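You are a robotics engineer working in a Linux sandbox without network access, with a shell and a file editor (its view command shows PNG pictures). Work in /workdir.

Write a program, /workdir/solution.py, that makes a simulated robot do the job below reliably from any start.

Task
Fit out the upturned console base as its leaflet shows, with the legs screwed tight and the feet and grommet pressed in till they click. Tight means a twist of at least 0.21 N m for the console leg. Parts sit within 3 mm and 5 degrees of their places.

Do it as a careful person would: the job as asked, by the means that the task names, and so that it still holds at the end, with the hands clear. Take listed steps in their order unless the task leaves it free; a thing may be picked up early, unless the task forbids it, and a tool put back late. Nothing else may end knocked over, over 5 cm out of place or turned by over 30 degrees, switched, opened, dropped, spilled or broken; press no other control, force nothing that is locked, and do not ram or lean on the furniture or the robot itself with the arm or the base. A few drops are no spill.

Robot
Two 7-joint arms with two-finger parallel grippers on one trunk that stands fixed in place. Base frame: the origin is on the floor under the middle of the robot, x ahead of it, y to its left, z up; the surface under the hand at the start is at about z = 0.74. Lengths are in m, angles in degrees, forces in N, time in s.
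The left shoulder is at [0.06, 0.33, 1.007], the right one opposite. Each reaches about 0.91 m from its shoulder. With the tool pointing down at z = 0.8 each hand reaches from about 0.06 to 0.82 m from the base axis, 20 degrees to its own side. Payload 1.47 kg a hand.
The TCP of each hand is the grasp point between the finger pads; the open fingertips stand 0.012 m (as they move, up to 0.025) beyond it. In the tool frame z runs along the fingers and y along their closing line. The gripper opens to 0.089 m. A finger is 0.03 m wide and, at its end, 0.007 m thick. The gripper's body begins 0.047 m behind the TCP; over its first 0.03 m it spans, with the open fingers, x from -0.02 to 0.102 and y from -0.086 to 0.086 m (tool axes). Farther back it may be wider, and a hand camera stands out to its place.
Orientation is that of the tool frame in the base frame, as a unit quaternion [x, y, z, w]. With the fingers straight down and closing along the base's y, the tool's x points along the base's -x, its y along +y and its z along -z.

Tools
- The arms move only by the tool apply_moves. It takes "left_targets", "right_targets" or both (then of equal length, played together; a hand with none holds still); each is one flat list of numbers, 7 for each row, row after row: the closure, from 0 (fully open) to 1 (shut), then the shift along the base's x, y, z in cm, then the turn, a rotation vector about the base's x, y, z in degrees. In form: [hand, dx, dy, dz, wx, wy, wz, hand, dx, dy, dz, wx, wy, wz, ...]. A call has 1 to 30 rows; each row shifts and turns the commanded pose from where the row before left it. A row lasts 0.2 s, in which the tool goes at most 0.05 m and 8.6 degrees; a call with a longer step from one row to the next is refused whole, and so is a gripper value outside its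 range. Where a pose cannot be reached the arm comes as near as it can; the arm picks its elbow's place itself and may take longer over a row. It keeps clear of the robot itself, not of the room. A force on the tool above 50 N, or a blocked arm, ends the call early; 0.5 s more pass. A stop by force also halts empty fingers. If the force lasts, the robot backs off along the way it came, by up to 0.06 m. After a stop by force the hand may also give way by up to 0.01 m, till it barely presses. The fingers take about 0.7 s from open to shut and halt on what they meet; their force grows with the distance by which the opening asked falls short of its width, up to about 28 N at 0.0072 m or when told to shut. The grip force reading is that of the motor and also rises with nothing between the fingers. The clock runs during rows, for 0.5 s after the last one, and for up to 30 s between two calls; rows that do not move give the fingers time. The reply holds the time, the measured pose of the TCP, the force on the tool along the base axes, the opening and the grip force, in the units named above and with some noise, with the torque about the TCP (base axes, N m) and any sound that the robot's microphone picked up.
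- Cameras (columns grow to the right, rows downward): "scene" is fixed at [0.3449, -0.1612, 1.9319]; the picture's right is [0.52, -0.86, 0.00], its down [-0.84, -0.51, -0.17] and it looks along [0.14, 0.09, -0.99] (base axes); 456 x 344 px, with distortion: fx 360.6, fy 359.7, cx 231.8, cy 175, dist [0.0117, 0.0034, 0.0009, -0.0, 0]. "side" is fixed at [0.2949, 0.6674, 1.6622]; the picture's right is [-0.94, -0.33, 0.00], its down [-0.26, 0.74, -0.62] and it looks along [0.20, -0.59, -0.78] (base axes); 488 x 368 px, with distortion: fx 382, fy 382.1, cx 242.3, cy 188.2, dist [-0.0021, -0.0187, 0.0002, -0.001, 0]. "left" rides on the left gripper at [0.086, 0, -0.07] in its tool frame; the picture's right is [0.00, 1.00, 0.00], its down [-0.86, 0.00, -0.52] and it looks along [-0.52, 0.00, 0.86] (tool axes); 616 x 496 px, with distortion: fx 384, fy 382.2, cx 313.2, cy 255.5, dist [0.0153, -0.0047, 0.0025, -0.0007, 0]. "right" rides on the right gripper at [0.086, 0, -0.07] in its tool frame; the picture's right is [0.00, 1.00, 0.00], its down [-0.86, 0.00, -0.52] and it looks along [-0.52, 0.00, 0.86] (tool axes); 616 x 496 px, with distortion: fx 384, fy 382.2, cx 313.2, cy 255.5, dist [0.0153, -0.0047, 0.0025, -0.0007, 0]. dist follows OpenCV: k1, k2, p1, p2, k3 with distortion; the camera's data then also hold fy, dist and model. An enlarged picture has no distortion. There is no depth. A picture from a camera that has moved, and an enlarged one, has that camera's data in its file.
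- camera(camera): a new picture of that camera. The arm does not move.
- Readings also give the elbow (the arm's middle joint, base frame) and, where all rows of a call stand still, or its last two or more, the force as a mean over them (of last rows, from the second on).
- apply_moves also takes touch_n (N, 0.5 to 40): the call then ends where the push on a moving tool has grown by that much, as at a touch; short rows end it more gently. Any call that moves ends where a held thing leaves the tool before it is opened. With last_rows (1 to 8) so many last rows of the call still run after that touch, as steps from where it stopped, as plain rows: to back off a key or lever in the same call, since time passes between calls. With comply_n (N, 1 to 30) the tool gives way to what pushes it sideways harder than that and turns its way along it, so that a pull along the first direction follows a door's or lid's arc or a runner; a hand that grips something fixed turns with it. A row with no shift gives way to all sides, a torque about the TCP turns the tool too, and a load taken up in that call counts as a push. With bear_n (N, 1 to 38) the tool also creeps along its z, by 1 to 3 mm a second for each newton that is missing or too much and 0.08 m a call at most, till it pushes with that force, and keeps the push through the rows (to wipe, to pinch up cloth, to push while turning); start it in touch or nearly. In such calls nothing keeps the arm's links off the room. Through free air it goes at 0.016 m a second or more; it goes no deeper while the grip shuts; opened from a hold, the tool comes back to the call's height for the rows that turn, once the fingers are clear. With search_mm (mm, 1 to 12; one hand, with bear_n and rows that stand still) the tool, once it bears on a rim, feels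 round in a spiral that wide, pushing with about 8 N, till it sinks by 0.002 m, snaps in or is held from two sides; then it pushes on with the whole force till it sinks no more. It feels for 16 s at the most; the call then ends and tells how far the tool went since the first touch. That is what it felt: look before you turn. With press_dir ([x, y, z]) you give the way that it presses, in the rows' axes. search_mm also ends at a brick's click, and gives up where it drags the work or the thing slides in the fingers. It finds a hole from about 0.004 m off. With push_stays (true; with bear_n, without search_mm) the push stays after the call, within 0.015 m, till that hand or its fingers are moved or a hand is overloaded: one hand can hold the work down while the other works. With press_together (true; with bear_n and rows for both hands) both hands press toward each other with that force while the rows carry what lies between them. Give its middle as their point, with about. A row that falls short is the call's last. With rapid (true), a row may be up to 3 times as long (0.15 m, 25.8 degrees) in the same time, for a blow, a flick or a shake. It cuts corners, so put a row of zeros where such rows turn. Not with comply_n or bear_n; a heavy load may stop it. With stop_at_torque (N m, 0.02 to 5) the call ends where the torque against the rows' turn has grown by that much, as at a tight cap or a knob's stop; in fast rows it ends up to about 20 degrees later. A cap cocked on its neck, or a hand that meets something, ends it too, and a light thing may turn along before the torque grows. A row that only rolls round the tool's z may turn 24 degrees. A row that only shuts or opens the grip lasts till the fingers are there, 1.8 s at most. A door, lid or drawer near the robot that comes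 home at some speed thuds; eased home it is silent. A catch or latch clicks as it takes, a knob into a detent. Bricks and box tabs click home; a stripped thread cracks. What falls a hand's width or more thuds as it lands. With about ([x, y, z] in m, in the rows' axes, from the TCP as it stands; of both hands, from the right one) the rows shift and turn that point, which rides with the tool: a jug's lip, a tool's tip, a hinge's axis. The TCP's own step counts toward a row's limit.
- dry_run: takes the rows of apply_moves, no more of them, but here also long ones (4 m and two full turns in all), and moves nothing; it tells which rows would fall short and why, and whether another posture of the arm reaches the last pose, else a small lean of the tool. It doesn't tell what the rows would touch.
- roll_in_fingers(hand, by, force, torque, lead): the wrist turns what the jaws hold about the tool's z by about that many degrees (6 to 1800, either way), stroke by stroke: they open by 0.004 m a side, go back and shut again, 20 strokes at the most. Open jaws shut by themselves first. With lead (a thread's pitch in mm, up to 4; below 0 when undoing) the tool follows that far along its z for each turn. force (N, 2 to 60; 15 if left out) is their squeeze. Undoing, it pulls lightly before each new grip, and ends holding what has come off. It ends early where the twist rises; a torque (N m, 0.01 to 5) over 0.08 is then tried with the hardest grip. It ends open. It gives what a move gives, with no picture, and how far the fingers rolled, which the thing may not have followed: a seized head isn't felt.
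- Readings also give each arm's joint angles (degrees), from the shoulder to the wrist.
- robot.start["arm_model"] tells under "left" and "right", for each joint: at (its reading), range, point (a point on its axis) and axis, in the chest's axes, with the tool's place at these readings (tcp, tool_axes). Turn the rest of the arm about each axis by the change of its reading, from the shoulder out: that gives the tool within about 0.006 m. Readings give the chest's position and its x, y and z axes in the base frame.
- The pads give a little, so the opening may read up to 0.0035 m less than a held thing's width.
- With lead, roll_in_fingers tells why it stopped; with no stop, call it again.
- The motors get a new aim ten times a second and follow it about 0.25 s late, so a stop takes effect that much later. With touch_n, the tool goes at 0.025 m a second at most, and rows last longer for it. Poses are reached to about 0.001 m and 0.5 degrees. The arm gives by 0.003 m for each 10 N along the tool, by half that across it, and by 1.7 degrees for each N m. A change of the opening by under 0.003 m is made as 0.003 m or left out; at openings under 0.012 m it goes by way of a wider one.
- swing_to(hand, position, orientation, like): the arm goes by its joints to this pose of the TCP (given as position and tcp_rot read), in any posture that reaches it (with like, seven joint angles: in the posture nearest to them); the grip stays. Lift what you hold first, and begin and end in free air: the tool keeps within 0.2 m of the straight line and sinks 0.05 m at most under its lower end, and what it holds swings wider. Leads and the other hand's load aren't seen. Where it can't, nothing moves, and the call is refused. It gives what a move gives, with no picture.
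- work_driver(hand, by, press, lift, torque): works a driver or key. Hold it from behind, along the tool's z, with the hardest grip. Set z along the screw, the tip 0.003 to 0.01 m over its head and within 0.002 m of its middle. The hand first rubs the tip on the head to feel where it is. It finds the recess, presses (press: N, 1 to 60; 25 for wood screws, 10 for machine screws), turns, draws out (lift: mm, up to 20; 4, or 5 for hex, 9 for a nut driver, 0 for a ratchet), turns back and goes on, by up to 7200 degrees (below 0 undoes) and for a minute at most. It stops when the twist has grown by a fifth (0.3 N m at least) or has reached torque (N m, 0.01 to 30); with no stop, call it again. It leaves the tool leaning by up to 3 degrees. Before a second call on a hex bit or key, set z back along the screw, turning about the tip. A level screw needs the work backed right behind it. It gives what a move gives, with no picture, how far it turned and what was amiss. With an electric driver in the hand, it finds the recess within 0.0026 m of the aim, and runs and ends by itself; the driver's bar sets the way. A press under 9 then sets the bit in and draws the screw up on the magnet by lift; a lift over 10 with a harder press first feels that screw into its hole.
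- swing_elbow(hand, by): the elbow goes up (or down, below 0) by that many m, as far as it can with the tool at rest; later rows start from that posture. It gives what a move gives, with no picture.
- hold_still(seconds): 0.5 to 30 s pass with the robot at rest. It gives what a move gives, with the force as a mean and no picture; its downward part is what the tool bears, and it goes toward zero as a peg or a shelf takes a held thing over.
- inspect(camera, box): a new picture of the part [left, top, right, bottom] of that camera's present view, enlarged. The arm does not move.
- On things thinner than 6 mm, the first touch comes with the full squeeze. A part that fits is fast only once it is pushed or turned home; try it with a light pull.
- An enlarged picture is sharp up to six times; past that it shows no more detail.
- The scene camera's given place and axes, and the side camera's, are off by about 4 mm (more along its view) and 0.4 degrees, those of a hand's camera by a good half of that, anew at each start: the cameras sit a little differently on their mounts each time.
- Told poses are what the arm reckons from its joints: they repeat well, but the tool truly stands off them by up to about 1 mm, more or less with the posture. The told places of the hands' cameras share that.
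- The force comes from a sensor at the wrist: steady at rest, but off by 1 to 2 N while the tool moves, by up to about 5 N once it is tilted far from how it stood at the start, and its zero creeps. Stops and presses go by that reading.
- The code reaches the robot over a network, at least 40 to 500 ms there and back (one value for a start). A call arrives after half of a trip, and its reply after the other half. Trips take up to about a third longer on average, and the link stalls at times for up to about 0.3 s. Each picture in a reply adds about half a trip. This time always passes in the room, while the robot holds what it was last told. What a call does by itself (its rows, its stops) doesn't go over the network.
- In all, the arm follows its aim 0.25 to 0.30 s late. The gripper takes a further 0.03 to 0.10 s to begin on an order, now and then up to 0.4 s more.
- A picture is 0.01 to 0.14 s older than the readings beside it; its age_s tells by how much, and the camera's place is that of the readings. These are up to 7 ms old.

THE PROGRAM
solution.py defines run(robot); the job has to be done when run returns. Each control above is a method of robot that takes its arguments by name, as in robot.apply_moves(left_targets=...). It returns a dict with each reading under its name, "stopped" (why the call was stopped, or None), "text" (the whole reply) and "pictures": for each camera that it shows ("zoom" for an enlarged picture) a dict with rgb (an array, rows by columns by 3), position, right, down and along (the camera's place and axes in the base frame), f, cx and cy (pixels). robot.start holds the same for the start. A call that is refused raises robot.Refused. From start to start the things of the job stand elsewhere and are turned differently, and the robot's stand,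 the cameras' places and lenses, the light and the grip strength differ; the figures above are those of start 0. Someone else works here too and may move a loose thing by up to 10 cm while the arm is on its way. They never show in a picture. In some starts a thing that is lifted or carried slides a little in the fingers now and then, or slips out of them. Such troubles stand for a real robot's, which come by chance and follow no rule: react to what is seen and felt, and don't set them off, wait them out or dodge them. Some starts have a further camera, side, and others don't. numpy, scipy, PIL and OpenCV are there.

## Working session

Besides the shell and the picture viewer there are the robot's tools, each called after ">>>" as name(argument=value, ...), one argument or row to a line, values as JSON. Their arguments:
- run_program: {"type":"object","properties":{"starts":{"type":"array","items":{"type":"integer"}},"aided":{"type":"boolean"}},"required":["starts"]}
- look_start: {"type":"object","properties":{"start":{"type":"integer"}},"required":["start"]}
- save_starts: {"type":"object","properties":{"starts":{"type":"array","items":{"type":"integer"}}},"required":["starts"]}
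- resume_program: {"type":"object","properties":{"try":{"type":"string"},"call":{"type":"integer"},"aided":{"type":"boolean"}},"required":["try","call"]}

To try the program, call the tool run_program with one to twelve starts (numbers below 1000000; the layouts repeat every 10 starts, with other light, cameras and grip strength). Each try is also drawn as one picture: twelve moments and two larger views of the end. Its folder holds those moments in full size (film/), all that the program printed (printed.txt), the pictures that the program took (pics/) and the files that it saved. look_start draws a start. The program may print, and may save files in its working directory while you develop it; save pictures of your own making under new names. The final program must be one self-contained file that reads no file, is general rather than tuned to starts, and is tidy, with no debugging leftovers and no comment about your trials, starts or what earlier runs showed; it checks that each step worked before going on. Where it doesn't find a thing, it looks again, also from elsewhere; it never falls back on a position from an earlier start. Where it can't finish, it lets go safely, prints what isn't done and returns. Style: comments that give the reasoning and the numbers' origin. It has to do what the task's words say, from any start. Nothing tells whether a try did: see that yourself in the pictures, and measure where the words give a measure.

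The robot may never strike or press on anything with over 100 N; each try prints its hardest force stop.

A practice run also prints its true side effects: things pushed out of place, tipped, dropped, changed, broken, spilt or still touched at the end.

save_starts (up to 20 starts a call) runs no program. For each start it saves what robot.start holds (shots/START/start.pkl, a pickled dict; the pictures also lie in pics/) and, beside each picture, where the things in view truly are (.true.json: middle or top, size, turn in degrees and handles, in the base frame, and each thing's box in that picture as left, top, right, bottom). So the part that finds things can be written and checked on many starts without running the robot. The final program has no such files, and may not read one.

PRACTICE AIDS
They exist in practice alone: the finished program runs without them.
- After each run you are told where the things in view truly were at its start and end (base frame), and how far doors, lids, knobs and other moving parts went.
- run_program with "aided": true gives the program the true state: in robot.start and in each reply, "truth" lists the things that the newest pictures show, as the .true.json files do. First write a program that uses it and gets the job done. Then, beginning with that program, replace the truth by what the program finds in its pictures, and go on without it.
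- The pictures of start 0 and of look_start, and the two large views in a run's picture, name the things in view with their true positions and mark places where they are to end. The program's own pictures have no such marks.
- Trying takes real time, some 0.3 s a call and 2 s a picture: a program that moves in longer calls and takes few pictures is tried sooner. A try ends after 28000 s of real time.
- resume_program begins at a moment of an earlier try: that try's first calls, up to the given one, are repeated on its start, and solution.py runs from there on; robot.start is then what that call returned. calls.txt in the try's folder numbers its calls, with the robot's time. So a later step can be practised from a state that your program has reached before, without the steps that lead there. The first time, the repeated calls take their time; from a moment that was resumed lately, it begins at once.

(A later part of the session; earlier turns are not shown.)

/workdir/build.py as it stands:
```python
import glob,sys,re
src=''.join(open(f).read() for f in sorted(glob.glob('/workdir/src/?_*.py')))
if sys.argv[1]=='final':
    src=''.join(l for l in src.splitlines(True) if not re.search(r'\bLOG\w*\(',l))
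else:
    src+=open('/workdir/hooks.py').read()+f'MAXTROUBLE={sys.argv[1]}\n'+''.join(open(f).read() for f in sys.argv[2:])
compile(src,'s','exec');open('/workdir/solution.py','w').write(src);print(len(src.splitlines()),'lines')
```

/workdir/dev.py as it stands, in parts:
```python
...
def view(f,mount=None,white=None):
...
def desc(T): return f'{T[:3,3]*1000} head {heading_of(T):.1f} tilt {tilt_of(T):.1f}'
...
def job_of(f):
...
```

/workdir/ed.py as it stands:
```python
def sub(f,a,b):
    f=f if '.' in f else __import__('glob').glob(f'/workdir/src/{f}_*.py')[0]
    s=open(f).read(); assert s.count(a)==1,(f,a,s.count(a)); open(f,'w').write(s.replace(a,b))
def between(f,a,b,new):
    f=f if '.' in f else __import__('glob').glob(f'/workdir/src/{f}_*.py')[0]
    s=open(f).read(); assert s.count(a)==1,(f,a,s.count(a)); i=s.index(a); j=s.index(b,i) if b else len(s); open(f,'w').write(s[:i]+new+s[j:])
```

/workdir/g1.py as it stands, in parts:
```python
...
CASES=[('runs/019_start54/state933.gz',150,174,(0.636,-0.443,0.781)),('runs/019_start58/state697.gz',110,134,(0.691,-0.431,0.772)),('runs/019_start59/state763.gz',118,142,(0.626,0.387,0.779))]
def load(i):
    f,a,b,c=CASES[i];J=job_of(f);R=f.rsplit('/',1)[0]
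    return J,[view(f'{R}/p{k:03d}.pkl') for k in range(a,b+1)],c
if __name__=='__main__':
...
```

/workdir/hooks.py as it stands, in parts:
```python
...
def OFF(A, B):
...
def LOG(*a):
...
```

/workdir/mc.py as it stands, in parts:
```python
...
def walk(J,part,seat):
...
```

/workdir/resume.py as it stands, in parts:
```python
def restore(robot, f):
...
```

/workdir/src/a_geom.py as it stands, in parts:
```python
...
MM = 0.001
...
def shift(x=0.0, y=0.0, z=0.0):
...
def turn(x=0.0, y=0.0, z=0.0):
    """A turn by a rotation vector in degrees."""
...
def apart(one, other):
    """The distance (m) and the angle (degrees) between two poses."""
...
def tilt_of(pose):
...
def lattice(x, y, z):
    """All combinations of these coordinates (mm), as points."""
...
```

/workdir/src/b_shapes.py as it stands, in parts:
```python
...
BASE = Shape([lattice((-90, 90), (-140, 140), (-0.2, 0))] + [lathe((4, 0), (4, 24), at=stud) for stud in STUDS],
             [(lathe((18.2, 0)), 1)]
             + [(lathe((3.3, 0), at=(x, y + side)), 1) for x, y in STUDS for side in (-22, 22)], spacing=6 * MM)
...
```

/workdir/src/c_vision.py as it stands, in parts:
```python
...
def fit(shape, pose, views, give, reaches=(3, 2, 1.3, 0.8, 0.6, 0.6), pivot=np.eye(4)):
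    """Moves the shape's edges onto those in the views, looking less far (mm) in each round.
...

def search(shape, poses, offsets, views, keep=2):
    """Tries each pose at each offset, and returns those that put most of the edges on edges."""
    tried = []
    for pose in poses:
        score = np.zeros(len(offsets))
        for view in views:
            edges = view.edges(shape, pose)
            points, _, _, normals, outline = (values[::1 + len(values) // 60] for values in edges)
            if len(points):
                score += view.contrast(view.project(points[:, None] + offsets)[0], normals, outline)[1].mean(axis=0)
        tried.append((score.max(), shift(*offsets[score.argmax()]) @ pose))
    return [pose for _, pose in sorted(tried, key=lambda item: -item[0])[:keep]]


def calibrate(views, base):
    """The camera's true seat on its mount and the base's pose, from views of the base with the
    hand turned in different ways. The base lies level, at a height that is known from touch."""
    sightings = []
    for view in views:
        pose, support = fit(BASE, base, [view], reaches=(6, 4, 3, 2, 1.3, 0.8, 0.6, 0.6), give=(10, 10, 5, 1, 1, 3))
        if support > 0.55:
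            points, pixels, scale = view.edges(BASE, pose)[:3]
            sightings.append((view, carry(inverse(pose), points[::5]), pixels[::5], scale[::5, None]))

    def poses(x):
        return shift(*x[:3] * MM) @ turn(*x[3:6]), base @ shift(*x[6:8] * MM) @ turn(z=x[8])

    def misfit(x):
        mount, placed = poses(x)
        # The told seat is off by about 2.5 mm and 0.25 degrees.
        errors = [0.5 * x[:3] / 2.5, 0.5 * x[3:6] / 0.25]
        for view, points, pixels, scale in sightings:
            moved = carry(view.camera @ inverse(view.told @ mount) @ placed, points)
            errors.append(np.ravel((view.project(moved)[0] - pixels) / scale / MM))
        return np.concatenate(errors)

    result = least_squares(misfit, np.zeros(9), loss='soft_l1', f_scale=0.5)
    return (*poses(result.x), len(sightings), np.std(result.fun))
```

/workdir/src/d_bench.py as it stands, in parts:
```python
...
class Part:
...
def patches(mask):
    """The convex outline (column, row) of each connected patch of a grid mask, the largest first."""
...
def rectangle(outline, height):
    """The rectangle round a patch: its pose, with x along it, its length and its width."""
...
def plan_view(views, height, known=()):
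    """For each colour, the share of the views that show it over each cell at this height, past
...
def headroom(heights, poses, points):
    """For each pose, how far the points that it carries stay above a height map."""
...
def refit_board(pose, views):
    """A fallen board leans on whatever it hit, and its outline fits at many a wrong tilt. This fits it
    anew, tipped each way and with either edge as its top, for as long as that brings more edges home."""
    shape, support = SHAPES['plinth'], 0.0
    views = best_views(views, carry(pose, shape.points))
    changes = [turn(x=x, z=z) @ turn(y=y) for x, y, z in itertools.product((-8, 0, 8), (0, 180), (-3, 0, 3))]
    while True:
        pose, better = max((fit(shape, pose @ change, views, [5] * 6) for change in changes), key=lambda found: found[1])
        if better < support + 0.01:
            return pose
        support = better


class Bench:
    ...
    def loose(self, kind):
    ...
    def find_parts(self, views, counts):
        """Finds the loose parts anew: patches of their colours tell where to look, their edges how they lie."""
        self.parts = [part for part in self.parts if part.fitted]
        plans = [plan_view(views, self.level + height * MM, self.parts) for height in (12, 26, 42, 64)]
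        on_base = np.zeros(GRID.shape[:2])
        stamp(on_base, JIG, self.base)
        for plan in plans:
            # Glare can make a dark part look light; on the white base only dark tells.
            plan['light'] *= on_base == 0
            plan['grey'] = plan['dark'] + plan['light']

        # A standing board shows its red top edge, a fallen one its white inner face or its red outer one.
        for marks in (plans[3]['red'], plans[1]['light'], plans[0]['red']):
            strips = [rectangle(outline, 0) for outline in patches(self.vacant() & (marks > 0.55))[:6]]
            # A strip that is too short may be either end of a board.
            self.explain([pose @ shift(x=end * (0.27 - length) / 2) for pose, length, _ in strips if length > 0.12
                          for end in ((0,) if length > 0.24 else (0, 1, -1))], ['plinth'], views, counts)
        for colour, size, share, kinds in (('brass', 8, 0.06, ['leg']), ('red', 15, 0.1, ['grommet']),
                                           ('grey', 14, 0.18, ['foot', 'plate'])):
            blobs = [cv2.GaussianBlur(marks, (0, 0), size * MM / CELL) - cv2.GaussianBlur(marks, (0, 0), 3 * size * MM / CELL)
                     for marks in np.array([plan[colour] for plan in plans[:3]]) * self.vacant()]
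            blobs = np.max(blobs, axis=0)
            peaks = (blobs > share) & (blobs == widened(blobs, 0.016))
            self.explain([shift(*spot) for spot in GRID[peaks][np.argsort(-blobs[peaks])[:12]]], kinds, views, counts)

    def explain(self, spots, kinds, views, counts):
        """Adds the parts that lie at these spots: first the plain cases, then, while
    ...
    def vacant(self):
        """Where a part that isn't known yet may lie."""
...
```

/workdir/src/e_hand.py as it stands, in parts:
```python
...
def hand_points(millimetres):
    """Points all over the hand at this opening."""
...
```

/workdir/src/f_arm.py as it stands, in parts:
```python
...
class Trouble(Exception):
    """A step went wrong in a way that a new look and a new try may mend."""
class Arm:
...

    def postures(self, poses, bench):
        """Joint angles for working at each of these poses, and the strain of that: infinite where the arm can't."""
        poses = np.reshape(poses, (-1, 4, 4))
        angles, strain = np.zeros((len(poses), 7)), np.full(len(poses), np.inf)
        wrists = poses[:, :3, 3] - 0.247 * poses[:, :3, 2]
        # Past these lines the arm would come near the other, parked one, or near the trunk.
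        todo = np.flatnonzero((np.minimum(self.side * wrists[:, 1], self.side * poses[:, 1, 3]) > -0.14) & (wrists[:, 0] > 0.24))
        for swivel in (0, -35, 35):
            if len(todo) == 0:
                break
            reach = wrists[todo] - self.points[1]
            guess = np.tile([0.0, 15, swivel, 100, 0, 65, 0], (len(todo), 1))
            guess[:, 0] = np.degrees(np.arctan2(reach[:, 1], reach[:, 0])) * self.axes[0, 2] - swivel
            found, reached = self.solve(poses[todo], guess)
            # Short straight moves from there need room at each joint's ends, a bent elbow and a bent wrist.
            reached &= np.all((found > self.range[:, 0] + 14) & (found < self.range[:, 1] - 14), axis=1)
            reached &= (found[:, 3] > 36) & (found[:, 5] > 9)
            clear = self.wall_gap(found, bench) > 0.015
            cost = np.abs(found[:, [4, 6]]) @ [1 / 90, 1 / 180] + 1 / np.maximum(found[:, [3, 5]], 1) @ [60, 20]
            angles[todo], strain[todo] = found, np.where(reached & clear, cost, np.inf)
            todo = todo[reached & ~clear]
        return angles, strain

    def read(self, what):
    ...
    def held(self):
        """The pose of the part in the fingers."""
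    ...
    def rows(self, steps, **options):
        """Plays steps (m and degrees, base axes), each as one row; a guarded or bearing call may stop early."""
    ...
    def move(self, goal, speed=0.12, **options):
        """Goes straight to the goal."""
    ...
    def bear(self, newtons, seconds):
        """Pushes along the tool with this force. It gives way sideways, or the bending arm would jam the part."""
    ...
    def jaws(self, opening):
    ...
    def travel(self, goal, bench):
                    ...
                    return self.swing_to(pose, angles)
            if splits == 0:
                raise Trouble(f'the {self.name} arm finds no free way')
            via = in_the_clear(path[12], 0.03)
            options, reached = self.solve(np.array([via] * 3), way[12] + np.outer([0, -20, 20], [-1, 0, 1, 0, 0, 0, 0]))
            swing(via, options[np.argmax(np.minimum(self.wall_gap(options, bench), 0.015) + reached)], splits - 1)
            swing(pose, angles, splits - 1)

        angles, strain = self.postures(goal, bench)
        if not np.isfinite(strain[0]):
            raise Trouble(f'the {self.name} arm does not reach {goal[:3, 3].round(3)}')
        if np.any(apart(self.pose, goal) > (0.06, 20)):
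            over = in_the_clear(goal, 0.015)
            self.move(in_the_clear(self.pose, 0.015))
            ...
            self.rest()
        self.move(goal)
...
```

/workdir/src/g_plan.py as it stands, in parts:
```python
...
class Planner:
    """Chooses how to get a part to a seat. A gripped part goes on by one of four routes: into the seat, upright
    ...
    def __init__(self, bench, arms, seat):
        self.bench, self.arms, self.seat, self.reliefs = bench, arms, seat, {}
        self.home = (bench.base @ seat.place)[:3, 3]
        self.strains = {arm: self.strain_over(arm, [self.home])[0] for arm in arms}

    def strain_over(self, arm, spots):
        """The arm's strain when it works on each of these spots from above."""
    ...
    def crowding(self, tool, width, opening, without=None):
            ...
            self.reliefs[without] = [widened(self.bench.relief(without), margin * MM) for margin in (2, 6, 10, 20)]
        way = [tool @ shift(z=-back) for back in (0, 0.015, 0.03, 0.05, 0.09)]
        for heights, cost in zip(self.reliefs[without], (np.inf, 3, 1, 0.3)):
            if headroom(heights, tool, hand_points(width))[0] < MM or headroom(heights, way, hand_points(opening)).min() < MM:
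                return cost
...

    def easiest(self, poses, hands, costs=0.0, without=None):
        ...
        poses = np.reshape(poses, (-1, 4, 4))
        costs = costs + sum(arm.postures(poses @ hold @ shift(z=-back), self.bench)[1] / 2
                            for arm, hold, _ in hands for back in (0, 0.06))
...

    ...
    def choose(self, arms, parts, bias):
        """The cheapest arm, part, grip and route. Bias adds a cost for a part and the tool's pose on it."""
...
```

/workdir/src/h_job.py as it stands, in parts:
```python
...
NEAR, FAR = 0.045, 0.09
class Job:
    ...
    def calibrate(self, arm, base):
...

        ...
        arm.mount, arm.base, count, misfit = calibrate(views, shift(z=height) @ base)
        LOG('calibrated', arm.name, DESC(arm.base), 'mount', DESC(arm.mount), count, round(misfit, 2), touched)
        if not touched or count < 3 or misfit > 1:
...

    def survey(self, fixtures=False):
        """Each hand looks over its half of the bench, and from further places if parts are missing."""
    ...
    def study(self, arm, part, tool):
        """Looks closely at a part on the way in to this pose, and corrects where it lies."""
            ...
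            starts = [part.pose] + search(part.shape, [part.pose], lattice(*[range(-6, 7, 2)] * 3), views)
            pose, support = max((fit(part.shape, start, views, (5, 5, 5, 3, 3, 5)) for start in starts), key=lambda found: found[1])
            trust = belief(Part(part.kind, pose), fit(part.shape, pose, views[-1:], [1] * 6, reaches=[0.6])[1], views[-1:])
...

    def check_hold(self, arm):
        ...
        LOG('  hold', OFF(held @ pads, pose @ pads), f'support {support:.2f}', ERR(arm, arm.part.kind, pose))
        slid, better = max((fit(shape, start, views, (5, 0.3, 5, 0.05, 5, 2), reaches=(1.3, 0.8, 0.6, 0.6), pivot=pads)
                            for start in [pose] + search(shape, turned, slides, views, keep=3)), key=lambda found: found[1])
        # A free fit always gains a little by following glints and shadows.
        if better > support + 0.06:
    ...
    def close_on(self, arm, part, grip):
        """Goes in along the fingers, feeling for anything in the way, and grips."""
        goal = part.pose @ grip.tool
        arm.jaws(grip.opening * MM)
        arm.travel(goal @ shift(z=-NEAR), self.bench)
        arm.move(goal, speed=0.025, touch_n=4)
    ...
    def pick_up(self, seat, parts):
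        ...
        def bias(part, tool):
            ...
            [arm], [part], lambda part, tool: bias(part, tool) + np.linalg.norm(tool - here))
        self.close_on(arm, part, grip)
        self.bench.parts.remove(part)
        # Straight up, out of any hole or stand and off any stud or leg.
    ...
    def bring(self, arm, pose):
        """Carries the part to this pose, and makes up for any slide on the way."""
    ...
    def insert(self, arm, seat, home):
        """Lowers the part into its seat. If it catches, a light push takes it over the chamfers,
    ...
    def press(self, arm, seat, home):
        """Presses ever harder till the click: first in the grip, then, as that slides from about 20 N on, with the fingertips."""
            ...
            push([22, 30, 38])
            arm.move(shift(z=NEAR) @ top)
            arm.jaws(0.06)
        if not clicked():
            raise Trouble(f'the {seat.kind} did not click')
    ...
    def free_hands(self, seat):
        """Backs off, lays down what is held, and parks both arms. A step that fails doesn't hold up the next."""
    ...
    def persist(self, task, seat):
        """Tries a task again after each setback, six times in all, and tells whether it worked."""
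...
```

```bash
cd /workdir; cat > g4.py <<'E'
from g1 import *
J,views,c=load(2);B=J.bench
B.parts=[p for p in B.parts if p.fitted]
ims=[]
for h in (64,12):
    p=plan_view(views,B.level+h*MM,B.parts)
    m=B.vacant()&(p['red']>0.55)
    for o in patches(m)[:4]:
        T,l,w=rectangle(o,0);print(h,desc(T),l,w)
import mc
E
sed -i 's/^import mc//' g4.py; python g4.py; cat > g5.py <<'E'
import sys;sys.argv=['',0]
from mc import *
from g1 import CASES
dev.LOG=print
for i in range(3):
    J=job_of(CASES[i][0]);B=J.bench;B.parts=[Part(*p) for p in pickle.load(open(f'v/fallen{i}.pk','rb'))]
    part=[p for p in B.loose('plinth') if tilt_of(p.pose)>10][0]
    seats=[s for s in J.seats if s.kind=='plinth']
    if i<2:
        B.parts=[p for p in B.parts if p is part or p.kind!='plinth']+[Part('plinth',B.base@seats[0].place,True)]
    t0=time.time();print(walk(J,part,seats[1]),time.time()-t0)
E
python g5.py
```

```text
64 [679. -15.   0.] head -90.0 tilt 0.0 0.23800000000000002 0.002
64 [666. 120.   0.] head 180.0 tilt 0.0 0.008 0.0
64 [656.  98.   0.] head 0.0 tilt 0.0 0.0 0.0
64 [656. -87.   0.] head -90.0 tilt 0.0 0.022 0.0
12 [865. 284.   0.] head 180.0 tilt 0.0 0.002 0.0
12 [644. 430.   0.] head 0.0 tilt 0.0 0.0 0.0
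12 [ 638. -462.    0.] head 0.0 tilt 0.0 0.0 0.0
12 [637. 430.   0.] head 180.0 tilt 0.0 0.002 0.0
choose near plinth right [ 636.37 -453.06  757.45] head -0.1 tilt 66.0 into_other_hand cost 9.7 w41/61 bite12 pitch-75 lean9 slope0 h90 5
['into_other_hand41'] 1.3641314506530762
choose near plinth right [ 691.74 -432.3   746.32] head 178.7 tilt 90.0 onto_bench cost 6.8 w41/61 bite12 pitch45 lean45 slope0 h88 1
choose near plinth right [ 340.   -120.    771.19] head -150.0 tilt 0.0 into_seat cost -1.3 w12/32 bite14 pitch0 lean0 slope0 h30 1
['onto_bench41', 'into_seat12'] 1.0597078800201416
choose near plinth left [624.95 395.58 754.23] head 179.4 tilt 73.2 onto_bench cost 6.2 w41/61 bite12 pitch45 lean28 slope0 h89 1
choose near plinth right [300.    40.   770.14] head -105.0 tilt 0.0 into_seat cost -1.2 w12/32 bite14 pitch0 lean0 slope0 h75 1
['onto_bench41', 'into_seat12'] 1.0539460182189941
```

```bash
cd /workdir; cat x.py; cat runs/020*/log.txt | cut -c1-200 | head -40; grep -h SLID runs/01[4-9]*/log.txt | cut -c1-120 | head -50; sed -n '612,640p' runs/019_start52/calls.txt | cut -c1-150 | head -5; grep -E "^6(1[5-9]|2[0-9]|3[0-3]) " runs/019_start52/mycalls.txt | cut -c1-170
```

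```text
def run(robot):
    J = restore(robot, '/workdir/runs/019_start52/state629.gz'); arm = J.arms[1]
    arm.closure = 1; P = arm.pose
    def show(n): print(n, OFF(P, arm.pose), arm.read('force'), arm.read('ft_torque')*100, (arm.reply['stopped'] or '')[:30])
    def wiggle(n, r, yaw):
        a = np.linspace(0, 4*np.pi, 21); e = np.sin(a/4)
        pts = np.c_[r*MM*e*np.cos(a), r*MM*e*np.sin(a), 0*a, 0*a, 0*a, yaw*np.sin(1.5*a)]
        arm.rows(np.diff(pts, axis=0), bear_n=n); show(f'wiggle {n} {r} {yaw}')
    for act in [lambda: wiggle(3, 1, 0.5), lambda: wiggle(3, 1.5, 0), lambda: (arm.bear(12, 2), show('bear 12')), lambda: wiggle(3, 0, 1)]*3:
        arm.move(shift(z=0.008) @ P, speed=0.02)
        arm.move(shift(z=-0.012) @ P, speed=0.012, touch_n=3); show('down')
        if arm.pose[2,3] > P[2,3]-0.004: act()
331s c279 p46 SLID [-1.1 0.4 -3.1][0. 0.2 0.3] support 0.92 err [0.3 0.7 0.3] dt 1
930s c518 p82 SLID [-0.1 -0.1 -1.5][ 0. -1.6 -0.1] support 0.86 err [ 0.2 0. -0.4] dt 0
510s c375 p60 SLID [0.7 0.2 0.5][-0. -1.8 -0.1] support 0.90 err [ 0.2 -0.4 1. ] dt -0
546s c402 p64 SLID [1. 0.3 3.3][ 0. 0.4 -0.1] support 0.87 err [0.5 0. 0.5] dt 0
1096s c703 p115 SLID [ 0.4 -0. 1. ][ 0. -2.9 -0.2] support 0.90 err [ 0.1 -0.2 0.7] dt -0
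1494s c822 p133 SLID [ 2.9 -0.1 -0. ][0. 5. 0.3] support 0.86 err [ 0.9 -1.4 0.4] dt 2
473s c351 p56 SLID [ 0.5 -0. 0.3][0. 8.7 0.1] support 0.92
1230s c610 p91 SLID [ 0.6 -0.2 1.2][ 0. -1.2 -0. ] support 0.86
1095s c540 p83 SLID [ 0.8 0.1 -0.7][ 0. 2.4 -0. ] support 0.88
689s c558 p94 SLID [ 0.1 0. -0.1][-0. 2.5 -0.9] support 0.83
696s c564 p95 SLID [ 0.1 -0. 0.1][ 0. 2.7 -0. ] support 0.89
219s c173 p28 SLID [-0.7 -0.2 -1.8][ 0. 18.3 0.1] support 0.87
253s c184 p29 SLID [-0.6 0. -2.5][ 0.1 -12.2 -0.8] support 0.91
747s c495 p80 SLID [0.3 0.1 3.6][-0. 1.2 -0. ] support 0.88
612 1192.0 s apply_moves
613 1195.4 s apply_moves
614 1200.7 s apply_moves
615 1202.1 s apply_moves
616 1203.0 s apply_moves
615 1202.1 right {'right_targets': 4} [666.7 -89.7 894. ] h89.8 t179.4 w 12.0 F [-1.6  0.3 -1.5] [ 20.  41.   2.  70.  -1.  69. -68.] 
616 1203.0 right {'right_targets': 1} [668.1 -89.4 898.6] h90.3 t179.7 w 12.0 F [-1.4  0.2 -1.7] [ 20.  41.   2.  70.  -1.  69. -68.] 
617 1204.1 right {'seconds': 0.5} [668.2 -89.4 898.5] h90.3 t179.7 w 12.0 F [-1.5  0.2 -1.7] [ 20.  41.   2.  70.  -1.  69. -68.] 
619 1205.2 right {'right_targets': 1} [667.  -89.5 899.3] h90.3 t179.7 w 12.0 F [-1.2  0.2 -1.7] [ 21.  40.   2.  70.  -1.  69. -68.] 
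620 1208.7 right {'right_targets': 29, 'touch_n': 3} [667.3 -89.8 870.5] h89.8 t179.8 w 12.0 F [-1.4 -0.2  0.1] [ 20.  42.   2.  73.  -1.  65. -68.] ["stopped in row 15 (
621 1214.1 right {'right_targets': 23, 'bear_n': 6, 'comply_n': 2} [667.7 -89.8 870.2] h89.8 t179.5 w 12.0 F [-1.7 -0.9  4.9] [ 20.  42.   2.  72.  -1.  66. -68.] 
622 1215.5 right {'right_targets': 4} [667.  -89.2 895.2] h89.8 t179.5 w 12.0 F [-1.5  0.1 -1.9] [ 20.  41.   2.  70.  -1.  69. -68.] 
623 1216.4 right {'right_targets': 1} [667.3 -89.7 897.7] h90.3 t179.5 w 12.0 F [-1.3 -0.1 -2. ] [ 20.  41.   2.  70.  -2.  69. -68.] 
624 1217.5 right {'seconds': 0.5} [667.4 -89.7 897.8] h90.3 t179.6 w 12.0 F [-1.3 -0.1 -1.6] [ 20.  41.   2.  70.  -2.  69. -68.] 
626 1218.6 right {'right_targets': 1} [667.2 -89.3 898.2] h89.8 t179.6 w 12.0 F [-1.5  0.2 -2. ] [ 20.  40.   2.  71.  -1.  69. -68.] 
627 1221.9 right {'right_targets': 28, 'touch_n': 3} [667.4 -89.8 870.5] h90.0 t179.7 w 12.0 F [-1.2 -0.3 -0.5] [ 20.  41.   2.  74.  -2.  64. -68.] ["stopped in row 14 (
628 1227.2 right {'right_targets': 23, 'bear_n': 6, 'comply_n': 2} [668.2 -89.7 869.7] h90.0 t179.0 w 12.0 F [-0.7 -0.4  4.3] [ 20.  43.   2.  71.  -1.  67. -68.] 
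629 1228.8 right {'right_targets': 4} [667.1 -89.4 894.1] h90.0 t179.0 w 12.0 F [-1.4  0.1 -1.7] [ 20.  41.   3.  70.  -1.  70. -68.] 
630 1231.2 right {'right_targets': 9, 'touch_n': 15} [667.1 -89.  939.3] h90.0 t179.0 w 12.0 F [-1.5  0.2 -1.9] [ 20.  40.   3.  64.  -1.  76. -68.] 
631 1234.0 right swing [ 365.  -185.2  879.3] h29.7 t179.7 w 12.0 F [-1.2  0.4 -2. ] [ 24. -18.   2. 151.   0.  47.  -4.] 
632 1235.1 right {'seconds': 0.5} [ 365.2 -185.1  879.8] h29.8 t179.8 w 12.0 F [-1.5  0.3 -1.8] [ 24. -18.   2. 151.   0.  47.  -5.] 
633 1236.3 right {'right_targets': 3} [ 365.  -185.5  822.6] h29.7 t179.7 w 12.0 F [-1.3  0.  -2. ] [ 24. -10.   2. 155.   0.  35.  -4.] 
```

```bash
cd /workdir; python - <<'E'
from ed import *
between('d',"            # A strip that is too short may be","        for colour, size, share",
"""            # A strip that is too short may be either end of a board; a mere line is the base's own edging.
            self.explain([pose @ shift(x=end * (0.27 - length) / 2) for pose, length, width in strips
                          if length > 0.12 and width > 3 * MM
                          for end in ((0,) if length > 0.24 else (0, 1, -1))], ['plinth'], views, counts)
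""")
# retreat after pressing
sub('h',"""            arm.move(shift(z=NEAR) @ top)
            arm.jaws(0.06)
""","""            # The robot may take a part that both tips have touched for held, and stop as they leave it.
            with suppress(Trouble):
                arm.move(shift(z=0.015) @ top)
            arm.jaws(0.06)
            arm.move(shift(z=NEAR) @ top)
""")
# slack
between('f',"    def postures(self, poses, bench):","        for swivel in",
'''    def postures(self, poses, bench, slack=0):
        """Joint angles for working at each of these poses, and the strain of that: infinite where the arm can't.
        Each step of slack eases the limits by what a closer look may change in a planned pose."""
        poses = np.reshape(poses, (-1, 4, 4))
        angles, strain = np.zeros((len(poses), 7)), np.full(len(poses), np.inf)
        wrists = poses[:, :3, 3] - 0.247 * poses[:, :3, 2]
        # Past these lines the arm would come near the other, parked one, or near the trunk.
        room = np.min([self.side * wrists[:, 1] + 0.14, self.side * poses[:, 1, 3] + 0.14, wrists[:, 0] - 0.24], axis=0)
        todo = np.flatnonzero(room > -0.008 * slack)
''')
sub('f',"""            reached &= np.all((found > self.range[:, 0] + 14) & (found < self.range[:, 1] - 14), axis=1)
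            reached &= (found[:, 3] > 36) & (found[:, 5] > 9)
""","""            spare = np.c_[found - self.range[:, 0] - 14, self.range[:, 1] - found - 14, found[:, [3, 5]] - [36, 9]]
            reached &= spare.min(axis=1) > -2.5 * slack
""")
sub('f',"angles, strain = self.postures(goal, bench)","angles, strain = self.postures(goal, bench, slack=2)")
sub('g',"""        self.home = (bench.base @ seat.place)[:3, 3]
""","""        self.home = (bench.base @ seat.place)[:3, 3]
        # A grip never comes out just as planned, and that must not close the route that it was chosen for.
        self.slack = int(any(arm.part for arm in arms))
""")
sub('g',"way = [tool @ shift(z=-back) for back in (0, 0.015, 0.03, 0.05, 0.09)]",
        "way = [shift(z=2 * MM * self.slack) @ tool @ shift(z=-back) for back in (0, 0.015, 0.03, 0.05, 0.09)]")
sub('g',"if headroom(heights, tool, hand_points(width))[0] < MM","if headroom(heights, way[0], hand_points(width))[0] < MM")
sub('g',"arm.postures(poses @ hold @ shift(z=-back), self.bench)[1] / 2","arm.postures(poses @ hold @ shift(z=-back), self.bench, self.slack)[1] / 2")
# calibration
sub('c',"""        pose, support = fit(BASE, base, [view], reaches=(6, 4, 3, 2, 1.3, 0.8, 0.6, 0.6), give=(10, 10, 5, 1, 1, 3))
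""","""        starts = [base] + search(BASE, [base], lattice(range(-12, 13), range(-12, 13), (-3, 0, 3)), [view])
        pose, support = best_fit(BASE, starts, [view], (10, 10, 5, 1, 1, 3), reaches=(4, 3, 2, 1.3, 0.8, 0.6, 0.6))
""")
sub('c',"def search(shape,",'''def best_fit(shape, starts, *others, **options):
    return max((fit(shape, start, *others, **options) for start in starts), key=lambda found: found[1])


def search(shape,''')
sub('d',"max((fit(shape, pose @ change, views, [5] * 6) for change in changes), key=lambda found: found[1])","best_fit(shape, pose @ changes, views, [5] * 6)")
sub('h',"max((fit(part.shape, start, views, (5, 5, 5, 3, 3, 5)) for start in starts), key=lambda found: found[1])","best_fit(part.shape, starts, views, (5, 5, 5, 3, 3, 5))")
between('h',"        slid, better = max((fit(","        # A free fit","""        slid, better = best_fit(shape, [pose] + search(shape, turned, slides, views, keep=3), views,
                                (5, 0.3, 5, 0.05, 5, 2), reaches=(1.3, 0.8, 0.6, 0.6), pivot=pads)
""")
# look again
between('h',"        arm.jaws(grip.opening * MM)\n        self.study(arm, part, self.tried[-1])","        self.close_on(arm, part, grip)\n        self.bench.parts.remove",
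"""        # If the close look calls for quite another grip, the part may be moved while the hand swings round to it.
        for _ in range(3):
            arm.jaws(grip.opening * MM)
            self.study(arm, part, part.pose @ grip.tool)
            here = arm.pose
            _, _, grip, route = Planner(self.bench, self.arms, seat).choose(
                [arm], [part], lambda part, tool: bias(part, tool) + np.linalg.norm(tool - here))
            if np.all(apart(here, part.pose @ grip.tool @ shift(z=-NEAR)) < (0.02, 20)):
                break
""")
E
cat > g6.py <<'E'
import dev
from dev import *
dev.USETOOL=True
for R in sorted(glob.glob('runs/019_start*')):
    L=[l for l in open(R+'/log.txt') if ' base ' in l or 'calibrated' in l]
    b=L[0].split('[')[1].split(']');x,y,z=map(float,b[0].split());h=float(b[1].split()[0][1:]);last=int(L[0].split()[2][1:])
    for l in L[1:3]:
        n=int(l.split()[2][1:]);zz=float(l.split('[')[1].split(']')[0].split()[2])
        vs=[view(f'{R}/p{k:03d}.pkl') for k in range(last+1,n+1)];last=n
        m,bb,c,e=calibrate(vs,shift(x*MM,y*MM,zz*MM)@turn(z=h))
        print(R[-2:],len(vs),'|',' '.join(l.split()[4:]).replace('[ ','[')[:90],'|',bb[:2,3]*1000,m[:3,3]*1000,c,round(e,2))
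E
python g6.py
```

```text
42 5 | left [585.3 -119.7 770.3] h0.2 t0.0 mount [-0.8 -0.1 3.4] h-0.2 t0.2 5 0.11 True | [ 585.25 -119.73] [-0.81 -0.17  3.41] 5 0.11
42 5 | right [585.5 -120.6 770.1] h0.1 t0.0 mount [-0.8 0.9 -0.7] h-0.2 t0.2 5 0.12 True | [ 585.48 -120.58] [-0.76  0.84 -0.62] 5 0.12
47 5 | left [585.2 -19.9 770. ] h-0.0 t0.0 mount [-0.4 2.5 0.9] h-0.3 t0.1 5 0.11 True | [585.17 -19.95] [-0.39  2.47  0.9 ] 5 0.11
47 5 | right [584.9 -20. 770.2] h0.2 t0.0 mount [-0.9 3.2 -0.7] h-0.1 t0.3 5 0.14 True | [584.94 -19.96] [-0.92  3.15 -0.7 ] 5 0.14
50 5 | left [585.4 -19.4 769.8] h0.1 t0.0 mount [0.9 1. 2.5] h-0.2 t0.1 5 0.1 True | [585.41 -19.44] [0.92 0.99 2.51] 5 0.1
50 5 | right [584.8 -20. 768.8] h-0.0 t0.0 mount [-0.3 -1.4 2.3] h0.2 t0.1 5 0.13 True | [584.8  -20.04] [-0.34 -1.39  2.34] 5 0.13
51 5 | left [584. -119.5 769.8] h-0.1 t0.0 mount [2. 1.5 -1.7] h0.2 t0.2 5 0.16 True | [ 584.05 -119.55] [ 1.99  1.53 -1.66] 5 0.16
51 5 | right [585.2 -120.1 770. ] h0.1 t0.0 mount [1.5 2.2 0.5] h-0.2 t0.2 5 0.19 True | [ 585.22 -120.08] [1.48 2.2  0.5 ] 5 0.19
52 5 | left [585.2 -120.4 770.6] h-0.0 t0.0 mount [-0.4 -0.3 1.9] h-0.1 t0.1 5 0.11 True | [ 585.16 -120.37] [-0.44 -0.32  1.95] 5 0.11
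52 5 | right [585.1 -119.1 770.9] h0.3 t0.0 mount [-3.1 2.3 2. ] h-0.2 t0.5 5 0.18 True | [ 585.14 -119.09] [-3.07  2.27  2.05] 5 0.18
53 5 | left [585.2 -19.8 769.8] h-0.1 t0.0 mount [0.7 2.2 -2.1] h-0.1 t0.1 5 0.15 True | [585.17 -19.78] [ 0.66  2.14 -2.08] 5 0.15
53 5 | right [585. -20.9 769.7] h-0.3 t0.0 mount [1. 0.6 -0.9] h0.1 t0.1 5 0.1 True | [585.   -20.89] [ 1.04  0.55 -0.86] 5 0.1
54 5 | left [585.3 -19.8 769.9] h0.0 t0.0 mount [1.4 2. -1. ] h-0.1 t0.2 5 0.12 True | [585.29 -19.78] [ 1.37  2.03 -0.96] 5 0.12
54 5 | right [584.6 -20.2 769.8] h0.1 t0.0 mount [1.1 1.3 1.7] h-0.1 t0.2 5 0.12 True | [584.61 -20.18] [1.14 1.28 1.77] 5 0.12
55 5 | left [585.5 -19.1 770. ] h0.5 t0.0 mount [-1.9 0.7 0.3] h-0.5 t0.1 5 0.14 True | [585.51 -19.09] [-1.93  0.64  0.32] 5 0.14
55 5 | right [583.9 -19.4 769.3] h0.3 t0.0 mount [-0.5 0.9 0.1] h-0.2 t0.2 5 0.12 True | [583.92 -19.35] [-0.46  0.9   0.09] 5 0.12
56 5 | left [585.5 30. 770.2] h0.4 t0.0 mount [0. -0.5 -3.5] h-0.4 t0.5 5 0.19 True | [585.52  30.01] [ 0.03 -0.54 -3.51] 5 0.19
56 5 | right [585.2 29.2 770.4] h-0.3 t0.0 mount [0.5 -0. 1.6] h0.1 t0.2 5 0.1 True | [585.23  29.22] [ 0.53 -0.06  1.67] 5 0.1
57 5 | left [584.8 -20.1 769.9] h-0.2 t0.0 mount [-1.2 1.8 0.4] h0.0 t0.1 5 0.11 True | [584.75 -20.09] [-1.19  1.82  0.44] 5 0.11
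57 5 | right [585.2 -19.8 770.3] h0.1 t0.0 mount [0.2 1.2 1.5] h-0.0 t0.2 5 0.12 True | [585.2  -19.82] [0.24 1.22 1.58] 5 0.12
58 5 | left [584.9 -19.8 769.9] h0.3 t0.0 mount [-2.8 0.6 3.7] h0.0 t0.5 5 0.1 True | [584.87 -19.77] [-2.84  0.54  3.7 ] 5 0.1
58 5 | right [585.2 -20. 770.4] h0.2 t0.0 mount [-2.5 2.1 -4.3] h-0.2 t0.2 5 0.12 True | [585.24 -19.96] [-2.5   2.09 -4.22] 5 0.12
59 5 | left [585.3 -18.8 769.5] h0.2 t0.0 mount [0.7 3.2 2.8] h-0.1 t0.3 5 0.14 True | [585.31 -18.8 ] [0.74 3.21 2.8 ] 5 0.14
59 5 | right [585.3 -20.7 768.9] h0.1 t0.0 mount [-0. 1.7 -5.4] h-0.0 t0.1 1 0.08 True | [583.9 -20.2] [ 0.38  1.49 -6.07] 5 0.12
```

```bash
cd /workdir; cat > x.py <<'E'
def run(robot):
    J = restore(robot, '/workdir/runs/019_start52/state629.gz'); arm = J.arms[1]
    arm.closure = 1; P = arm.pose
    def show(n): LOG(n, OFF(P, arm.pose), arm.read('force'), arm.read('ft_torque')*100, (arm.reply['stopped'] or '')[-50:] if n != 'down' else '')
    def rock(axis, deg, n):
        a = np.linspace(0, 2*np.pi, 13)
        pts = np.c_[np.zeros((13, 3)), np.outer(deg*np.sin(a), P[:3, axis])]
        arm.rows(np.diff(pts, axis=0), bear_n=n); show(f'rock {axis} {deg} {n}')
    def spiral(): arm.rows([np.zeros(6)] * 5, bear_n=6, search_mm=2); show('spiral')
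    def soft(): arm.rows([np.zeros(6)] * 10, bear_n=4, comply_n=1); show('soft')
    for act in [spiral, lambda: rock(0, 1.5, 4), lambda: rock(1, 1, 4), soft]*4:
        for k in range(3):
            arm.move(shift(z=0.025) @ P, speed=0.04)
            arm.move(shift(z=-0.012) @ P, speed=0.012, touch_n=3); show('down')
            if arm.pose[2,3] > P[2,3]-0.004: act(); break
E
python build.py 4 resume.py x.py
```

```text
1603 lines
```

>>> resume_program(
  try="019_start52",
  call=620,
)

```text
start 52: the program ran to its end; ended at 1347 s after 49 calls; force stops 0; side effects: pl plinth r is still touched; picture: runs/021_start52/film.png
truly, at the start (base frame, m): leg plate middle [0.371, 0.295, 0.751], turned -149.0 degrees; leg plate middle [0.404, -0.231, 0.751], turned 87.0 degrees; leg plate middle [0.719, 0.205, 0.753], turned -178.0 degrees; leg plate middle [0.442, -0.467, 0.75], turned 19.0 degrees; plinth board middle [0.62, 0.316, 0.775], turned 180.0 degrees; plinth board middle [0.62, -0.556, 0.775], turned 0.0 degrees; console leg middle [0.786, 0.109, 0.756], turned 9.0 degrees; glide foot middle [0.397, -0.064, 0.751], turned -2.0 degrees; console leg middle [0.745, -0.482, 0.756], turned 16.0 degrees; glide foot middle [0.763, -0.161, 0.751], turned 2.0 degrees; console leg middle [0.719, 0.048, 0.756], turned 71.0 degrees; glide foot middle [0.358, 0.16, 0.751], turned -49.0 degrees; console leg middle [0.618, -0.369, 0.768], turned -153.0 degrees; glide foot middle [0.587, -0.45, 0.753], turned -90.0 degrees; cable grommet middle [0.772, -0.308, 0.751], turned -33.0 degrees; console base middle [0.585, -0.12, 0.773], turned -90.0 degrees
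truly, at the end (base frame, m): leg plate middle [0.629, -0.025, 0.773], turned 90.0 degrees; leg plate middle [0.63, -0.214, 0.773], turned 89.0 degrees; leg plate middle [0.539, -0.025, 0.773], turned 90.0 degrees; leg plate middle [0.54, -0.215, 0.773], turned -90.0 degrees; plinth board middle [0.62, 0.316, 0.775], turned 180.0 degrees; plinth board middle [0.641, -0.119, 0.839], turned 90.0 degrees; console leg middle [0.54, -0.215, 0.814], turned -73.0 degrees; glide foot middle [0.397, -0.064, 0.751], turned -2.0 degrees; console leg middle [0.63, -0.025, 0.814], turned -119.0 degrees; glide foot middle [0.763, -0.161, 0.751], turned 2.0 degrees; console leg middle [0.54, -0.025, 0.814], turned -124.0 degrees; glide foot middle [0.358, 0.16, 0.751], turned -49.0 degrees; glide foot middle [0.587, -0.45, 0.753], turned -90.0 degrees; cable grommet middle [0.585, -0.12, 0.768], turned 58.0 degrees; console base middle [0.585, -0.12, 0.773], turned -90.0 degrees; console base leaflet middle [0.919, -0.07, 0.873], turned -90.0 degrees
```

```bash
cd /workdir; cat runs/021*/log.txt | sed 's/\[ /[/g; s/ \]/]/g' | cut -d' ' -f4- | cut -c1-170
```

```text
down [-0.1 0.1 -11.5][-0.1 -0.2 0.] [-1.5 -0.2 -1.6] [0. -21. -2.]
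spiral [-0.7 -0.6 38.][-1. -0.2 0.] [-1.6 0. 0.6] [-2. -20. -1.] sides; the commanded pose is now the measured one
down [-0.3 -0.3 0.4][-0. 0. -0.] [-1.8 -1.1 -0.1] [8. -15. 4.]
rock 0 1.5 4 [-0.3 0. 0.7][-0. 0. -0.] [-1. -0.5 1.4] [-4. -10. -1.]
down [-0.4 0. 0.3][0.1 0.1 -0.] [-1.1 0. -0.3] [1. -17. -1.]
rock 1 1 4 [-0.3 0.3 0.5][0.3 -0. -0.2] [-2.6 -1.1 3.] [8. -5. -8.]
down [-0.7 -0.3 0.4][0.1 -0.1 0.2] [-1. -0.1 -0.2] [9. -18. 2.]
soft [-0.7 0. 0.5][0.1 0.1 0.2] [-1.3 -0.8 2.3] [19. -5. 4.]
down [-0.5 0.2 1.1][0.2 0.1 -0.3] [-1.5 0.4 -1.6] [-4. -22. -2.]
spiral [-1. 0.9 38.2][0.1 0.4 -0.1] [-1.3 0.2 -0.1] [-6. -22. -1.] sides; the commanded pose is now the measured one
down [-0.1 0.1 0.2][0.1 0.1 -0.] [-1.3 -0.3 -0.4] [10. -16. 0.]
rock 0 1.5 4 [-0.1 -0.2 0.5][0.2 0.2 -0.] [-0.7 -0.4 1.7] [17. -15. -4.]
down [-0.3 0. 0.6][0. 0.3 -0.1] [-1.6 0. -0.6] [-1. -24. 0.]
rock 1 1 4 [-0.3 0. 0.7][-0.2 0. -0.] [-0.6 -0.1 2.9] [6. -8. -1.]
down [-0.1 -0.4 0.6][-0.2 0. -0.] [-0.7 0. -0.5] [9. -18. -4.]
soft [-0.3 -0.3 0.7][0.2 0.3 -0.2] [-0.6 0.3 2.1] [-31. -13. -5.]
down [-0.5 0.2 0.4][-0.1 0.2 -0.] [-1.5 -0.4 -0.5] [-1. -17. -1.]
spiral [-1.7 -0.5 38.4][-1.4 0.4 -0.] [-1.6 0.7 -0.3] [-10. -21. -4.] sides; the commanded pose is now the measured one
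down [-0.5 0.3 0.5][0.2 -0.2 0.] [-1. 0.3 -1.6] [2. -18. -2.]
rock 0 1.5 4 [-0.8 0.1 26.5][0.2 0.2 -0.] [-1.2 0.1 -1.7] [0. -22. 0.]
down [-0.4 0.3 0.2][0.2 0.1 -0.] [-1.4 -0.5 -1.5] [0. -21. 0.]
rock 1 1 4 [-0.1 0.7 0.9][0.2 -0.2 0.] [-2.9 -2.1 3.] [-22. 0. 3.]
down [0.1 -0.7 0.6][-0.2 -0.3 -0.2] [-1.4 -0.4 -0.2] [2. -26. 1.]
soft [0.2 -0.2 1.][0.6 -0.2 -0.3] [-2.1 -0.5 3.1] [-6. -10. -1.]
down [-0.3 -0.5 0.7][0.1 -0.2 0.2] [-1.3 -0.2 -0.3] [-1. -20. 4.]
spiral [-1. -0.6 38.4][-1.1 0.5 0.3] [-1.6 0.6 0.4] [-11. -24. 3.] sides; the commanded pose is now the measured one
down [-0.3 0.5 -11.8][-0.2 -0.2 0.2] [-1.6 0.3 -1.8] [0. -22. 1.]
rock 0 1.5 4 [-0.8 -1. 4.7][0.2 -0.2 0.] [-1.4 -0.1 -2.2] [5. -24. 0.]
down [0.8 0.9 -12.5][-0.3 0. -0.] [-1.3 0.2 -2.] [2. -22. -2.]
rock 1 1 4 [-0.3 0.6 0.4][-0.2 -0.2 0.] [-3.2 -1. -1.4] [-13. -20. -8.]
down [-0.2 -0.2 0.9][0.2 0.2 -0.] [-1.4 -0.3 -0.6] [7. -19. 0.]
soft [-0.4 -0.2 1.2][0.5 0.3 -0.] [-1.4 -0.5 2.8] [6. -10. 1.]
```

```bash
cd /workdir; python - <<'E'
from ed import *
between('h',"    def insert(self, arm, seat, home):","    def press(self",
'''    def insert(self, arm, seat, home):
        """Lowers the part into its seat. If it catches, a light push takes it over the chamfers,
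        a spiral finds the hole, and a slight turn finds the holes for a plate's pins."""
        def to_go():
            LOG('  insert', OFF(home, arm.held), arm.read('force'), self.sounds)
            return arm.held[2, 3] - home[2, 3] - seat.rest

        caught, pins = 2.5 * MM, 7 * MM * (seat.kind == 'plate')
        for _ in range(3):
            self.bring(arm, shift(z=seat.entry + 0.015) @ home)
            if tilt_of(arm.pose) < 170:
                raise Trouble(f'the {seat.kind} has turned too far in the fingers')
            arm.move(shift(z=seat.rest - MM) @ home @ arm.hold, speed=0.012, touch_n=3)
            if to_go() > caught:
                arm.bear(6, 1.5 + to_go() / 0.012)
            if to_go() > caught + pins:
                arm.rows([np.zeros(6)] * 5, bear_n=6, search_mm=3)
            for angle in (4, -8, 4) if pins else ():
                if to_go() > caught:
                    arm.rows([[0, 0, 0, 0, 0, angle / 10]] * 10, bear_n=5)
            if to_go() <= caught:
                return
            arm.move(shift(z=seat.entry + 0.015 - seat.rest - to_go()) @ arm.pose, speed=0.04)
        raise Trouble(f'the {seat.kind} does not go into its seat')

''')
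E
cat > x.py <<'E'
STATES = {54: 'state933', 58: 'state697', 59: 'state763'}
def run(robot):
    t = robot.start['t']
    n = min(((abs(t - tt), n) for n, tt in ((54, 1607), (58, 1484), (59, 1435))))[1]
    J = restore(robot, f'/workdir/runs/019_start{n}/{STATES[n]}.gz')
    seat = J.seats[sum(p.fitted for p in J.bench.parts)]
    J.free_hands(seat); J.survey()
    print(J.persist(J.fill, seat))
    J.free_hands(seat)
E
python build.py 3 resume.py x.py; python ins.py 019 | tail -30 | cut -c1-200
```

```text
1600 lines
('foot', 1) 14
('foot', 2) 21
    -0.7,0.1,8 -0.5,-0.5,2 | 0.1,-0.5,9 0.6,-0.2,2 | 0.1,-0.1,8 -0.1,-0.1,2 | 0.1,-0.2,8 -0.1,0.1,2 | 0.3,0.4,8 -0.1,0.7,2 | 0.2,0.1,8 -0.1,0.8,2 | 0.0,0.4,8 -0.4,0.5,2 | 0.0,-0.2,9 0.2,-1.9,2 | 0.4,0
('foot', 3) 1
    0.3,-0.1,9 0.1,-0.1,9 0.1,0.8,2
('grommet', 1) 7
('grommet', 2) 5
    0.2,0.2,11 -0.3,-0.2,2 | -0.4,0.1,12 0.0,-0.2,2 | 0.0,0.4,12 0.8,-0.2,2 | 0.4,0.1,11 0.2,-0.1,2 | 0.1,0.2,12 0.3,0.6,2
('grommet', 3) 2
    -1.0,-0.5,12 -1.4,-1.1,12 2.9,2.6,6 | 0.8,1.7,28 4.5,5.2,14 7.3,4.5,10
('leg', 1) 32
('leg', 2) 10
    0.2,0.5,9 -0.2,0.4,6 | 0.1,0.3,9 0.6,-0.2,5 | 0.8,-0.1,10 0.8,1.2,5 | 0.3,-0.5,9 1.3,-1.0,5 | -0.5,0.5,9 -0.2,0.1,6 | -0.2,0.3,9 -0.4,0.6,5 | 0.3,-0.1,9 0.0,-0.1,6 | 0.1,0.1,10 0.1,0.1,5 | -0.4,0.
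('leg', 3) 7
    -0.1,-0.1,10 -0.4,-0.1,10 1.8,0.5,5 | 0.5,0.1,10 0.6,0.0,10 0.6,-0.3,5 | -0.2,0.0,10 -0.6,-0.1,10 1.5,0.3,5 | -0.5,-0.6,10 -0.7,-0.3,10 1.2,0.3,5 | -0.1,-0.2,10 -0.1,-0.1,10 -1.7,1.4,5 | -0.0,-0.3
('plate', 1) 9
('plate', 2) 22
    -0.5,0.1,18 -0.6,0.5,-0 | -0.0,-0.1,7 0.4,-0.8,1 | -0.2,0.4,5 -1.0,-0.6,1 | 0.5,-0.3,18 0.2,-0.4,-0 | -0.0,0.1,23 1.0,0.0,-0 | -0.4,0.3,6 -0.4,-0.0,0 | -0.2,-0.0,6 -0.4,0.5,-0 | -0.2,0.1,22 0.0,0.
('plate', 3) 13
    -0.3,-0.9,23 -0.1,-1.0,23 -2.0,0.9,-1 | 0.2,-0.7,24 0.5,-1.2,24 0.1,1.6,-1 | -0.2,0.3,23 -0.2,0.3,23 0.0,0.5,-0 | 0.5,-0.2,24 0.7,-1.2,24 0.3,1.3,-0 | -0.3,-0.4,6 -0.5,-0.2,6 -0.3,0.2,-0 | 0.1,-0.
('plate', 4) 4
    0.3,0.4,23 0.8,0.8,13 -0.2,0.0,5 -0.3,0.5,-1 | -0.0,0.2,24 -0.2,0.4,6 -0.5,0.5,6 -0.0,1.3,0 | 0.1,0.2,23 -0.6,1.0,15 0.1,0.5,5 -0.5,0.9,0 | -1.3,-0.6,24 -1.4,-1.0,23 1.2,2.4,6 0.6,2.6,0
('plate', 6) 1
    -0.3,-0.3,24 -0.3,-1.5,24 -1.0,2.2,6 -1.1,2.1,6 -0.8,1.9,6 -1.0,1.4,6
('plinth', 1) 7
('plinth', 2) 22
```

>>> resume_program(
  try="019_start54",
  call=933,
)

```text
start 54: the program ran to its end; ended at 1794 s after 136 calls; force stops 0; side effects: none; picture: runs/022_start54/film.png
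truly, at the start (base frame, m): leg plate middle [0.453, 0.181, 0.75], turned 98.0 degrees; leg plate middle [0.348, -0.338, 0.751], turned 2.0 degrees; leg plate middle [0.458, 0.302, 0.752], turned 63.0 degrees; leg plate middle [0.51, -0.35, 0.755], turned -90.0 degrees; plinth board middle [0.62, 0.416, 0.775], turned 180.0 degrees; plinth board middle [0.62, -0.456, 0.775], turned 0.0 degrees; console leg middle [0.605, 0.231, 0.768], turned -9.0 degrees; glide foot middle [0.405, 0.028, 0.751], turned -12.0 degrees; console leg middle [0.431, -0.243, 0.756], turned -108.0 degrees; glide foot middle [0.405, -0.097, 0.751], turned -170.0 degrees; console leg middle [0.661, 0.245, 0.768], turned 80.0 degrees; glide foot middle [0.749, 0.068, 0.751], turned 127.0 degrees; console leg middle [0.622, -0.199, 0.768], turned -84.0 degrees; glide foot middle [0.803, -0.339, 0.751], turned -4.0 degrees; cable grommet middle [0.74, -0.06, 0.751], turned -72.0 degrees; console base middle [0.585, -0.02, 0.773], turned -90.0 degrees
truly, at the end (base frame, m): leg plate middle [0.63, 0.075, 0.773], turned 90.0 degrees; leg plate middle [0.629, -0.115, 0.773], turned 90.0 degrees; leg plate middle [0.54, 0.075, 0.773], turned 90.0 degrees; leg plate middle [0.539, -0.115, 0.773], turned -90.0 degrees; plinth board middle [0.64, -0.02, 0.801], turned 90.0 degrees; plinth board middle [0.636, -0.443, 0.781], turned 0.0 degrees; console leg middle [0.54, 0.075, 0.814], turned -52.0 degrees; glide foot middle [0.405, 0.028, 0.751], turned -12.0 degrees; console leg middle [0.54, -0.115, 0.814], turned 81.0 degrees; glide foot middle [0.405, -0.097, 0.751], turned -170.0 degrees; console leg middle [0.63, 0.075, 0.814], turned -30.0 degrees; glide foot middle [0.4, 0.12,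 0.751], turned -28.0 degrees; console leg middle [0.63, -0.115, 0.814], turned 59.0 degrees; glide foot middle [0.803, -0.339, 0.751], turned -4.0 degrees; cable grommet middle [0.585, -0.02, 0.768], turned -82.0 degrees
True
```

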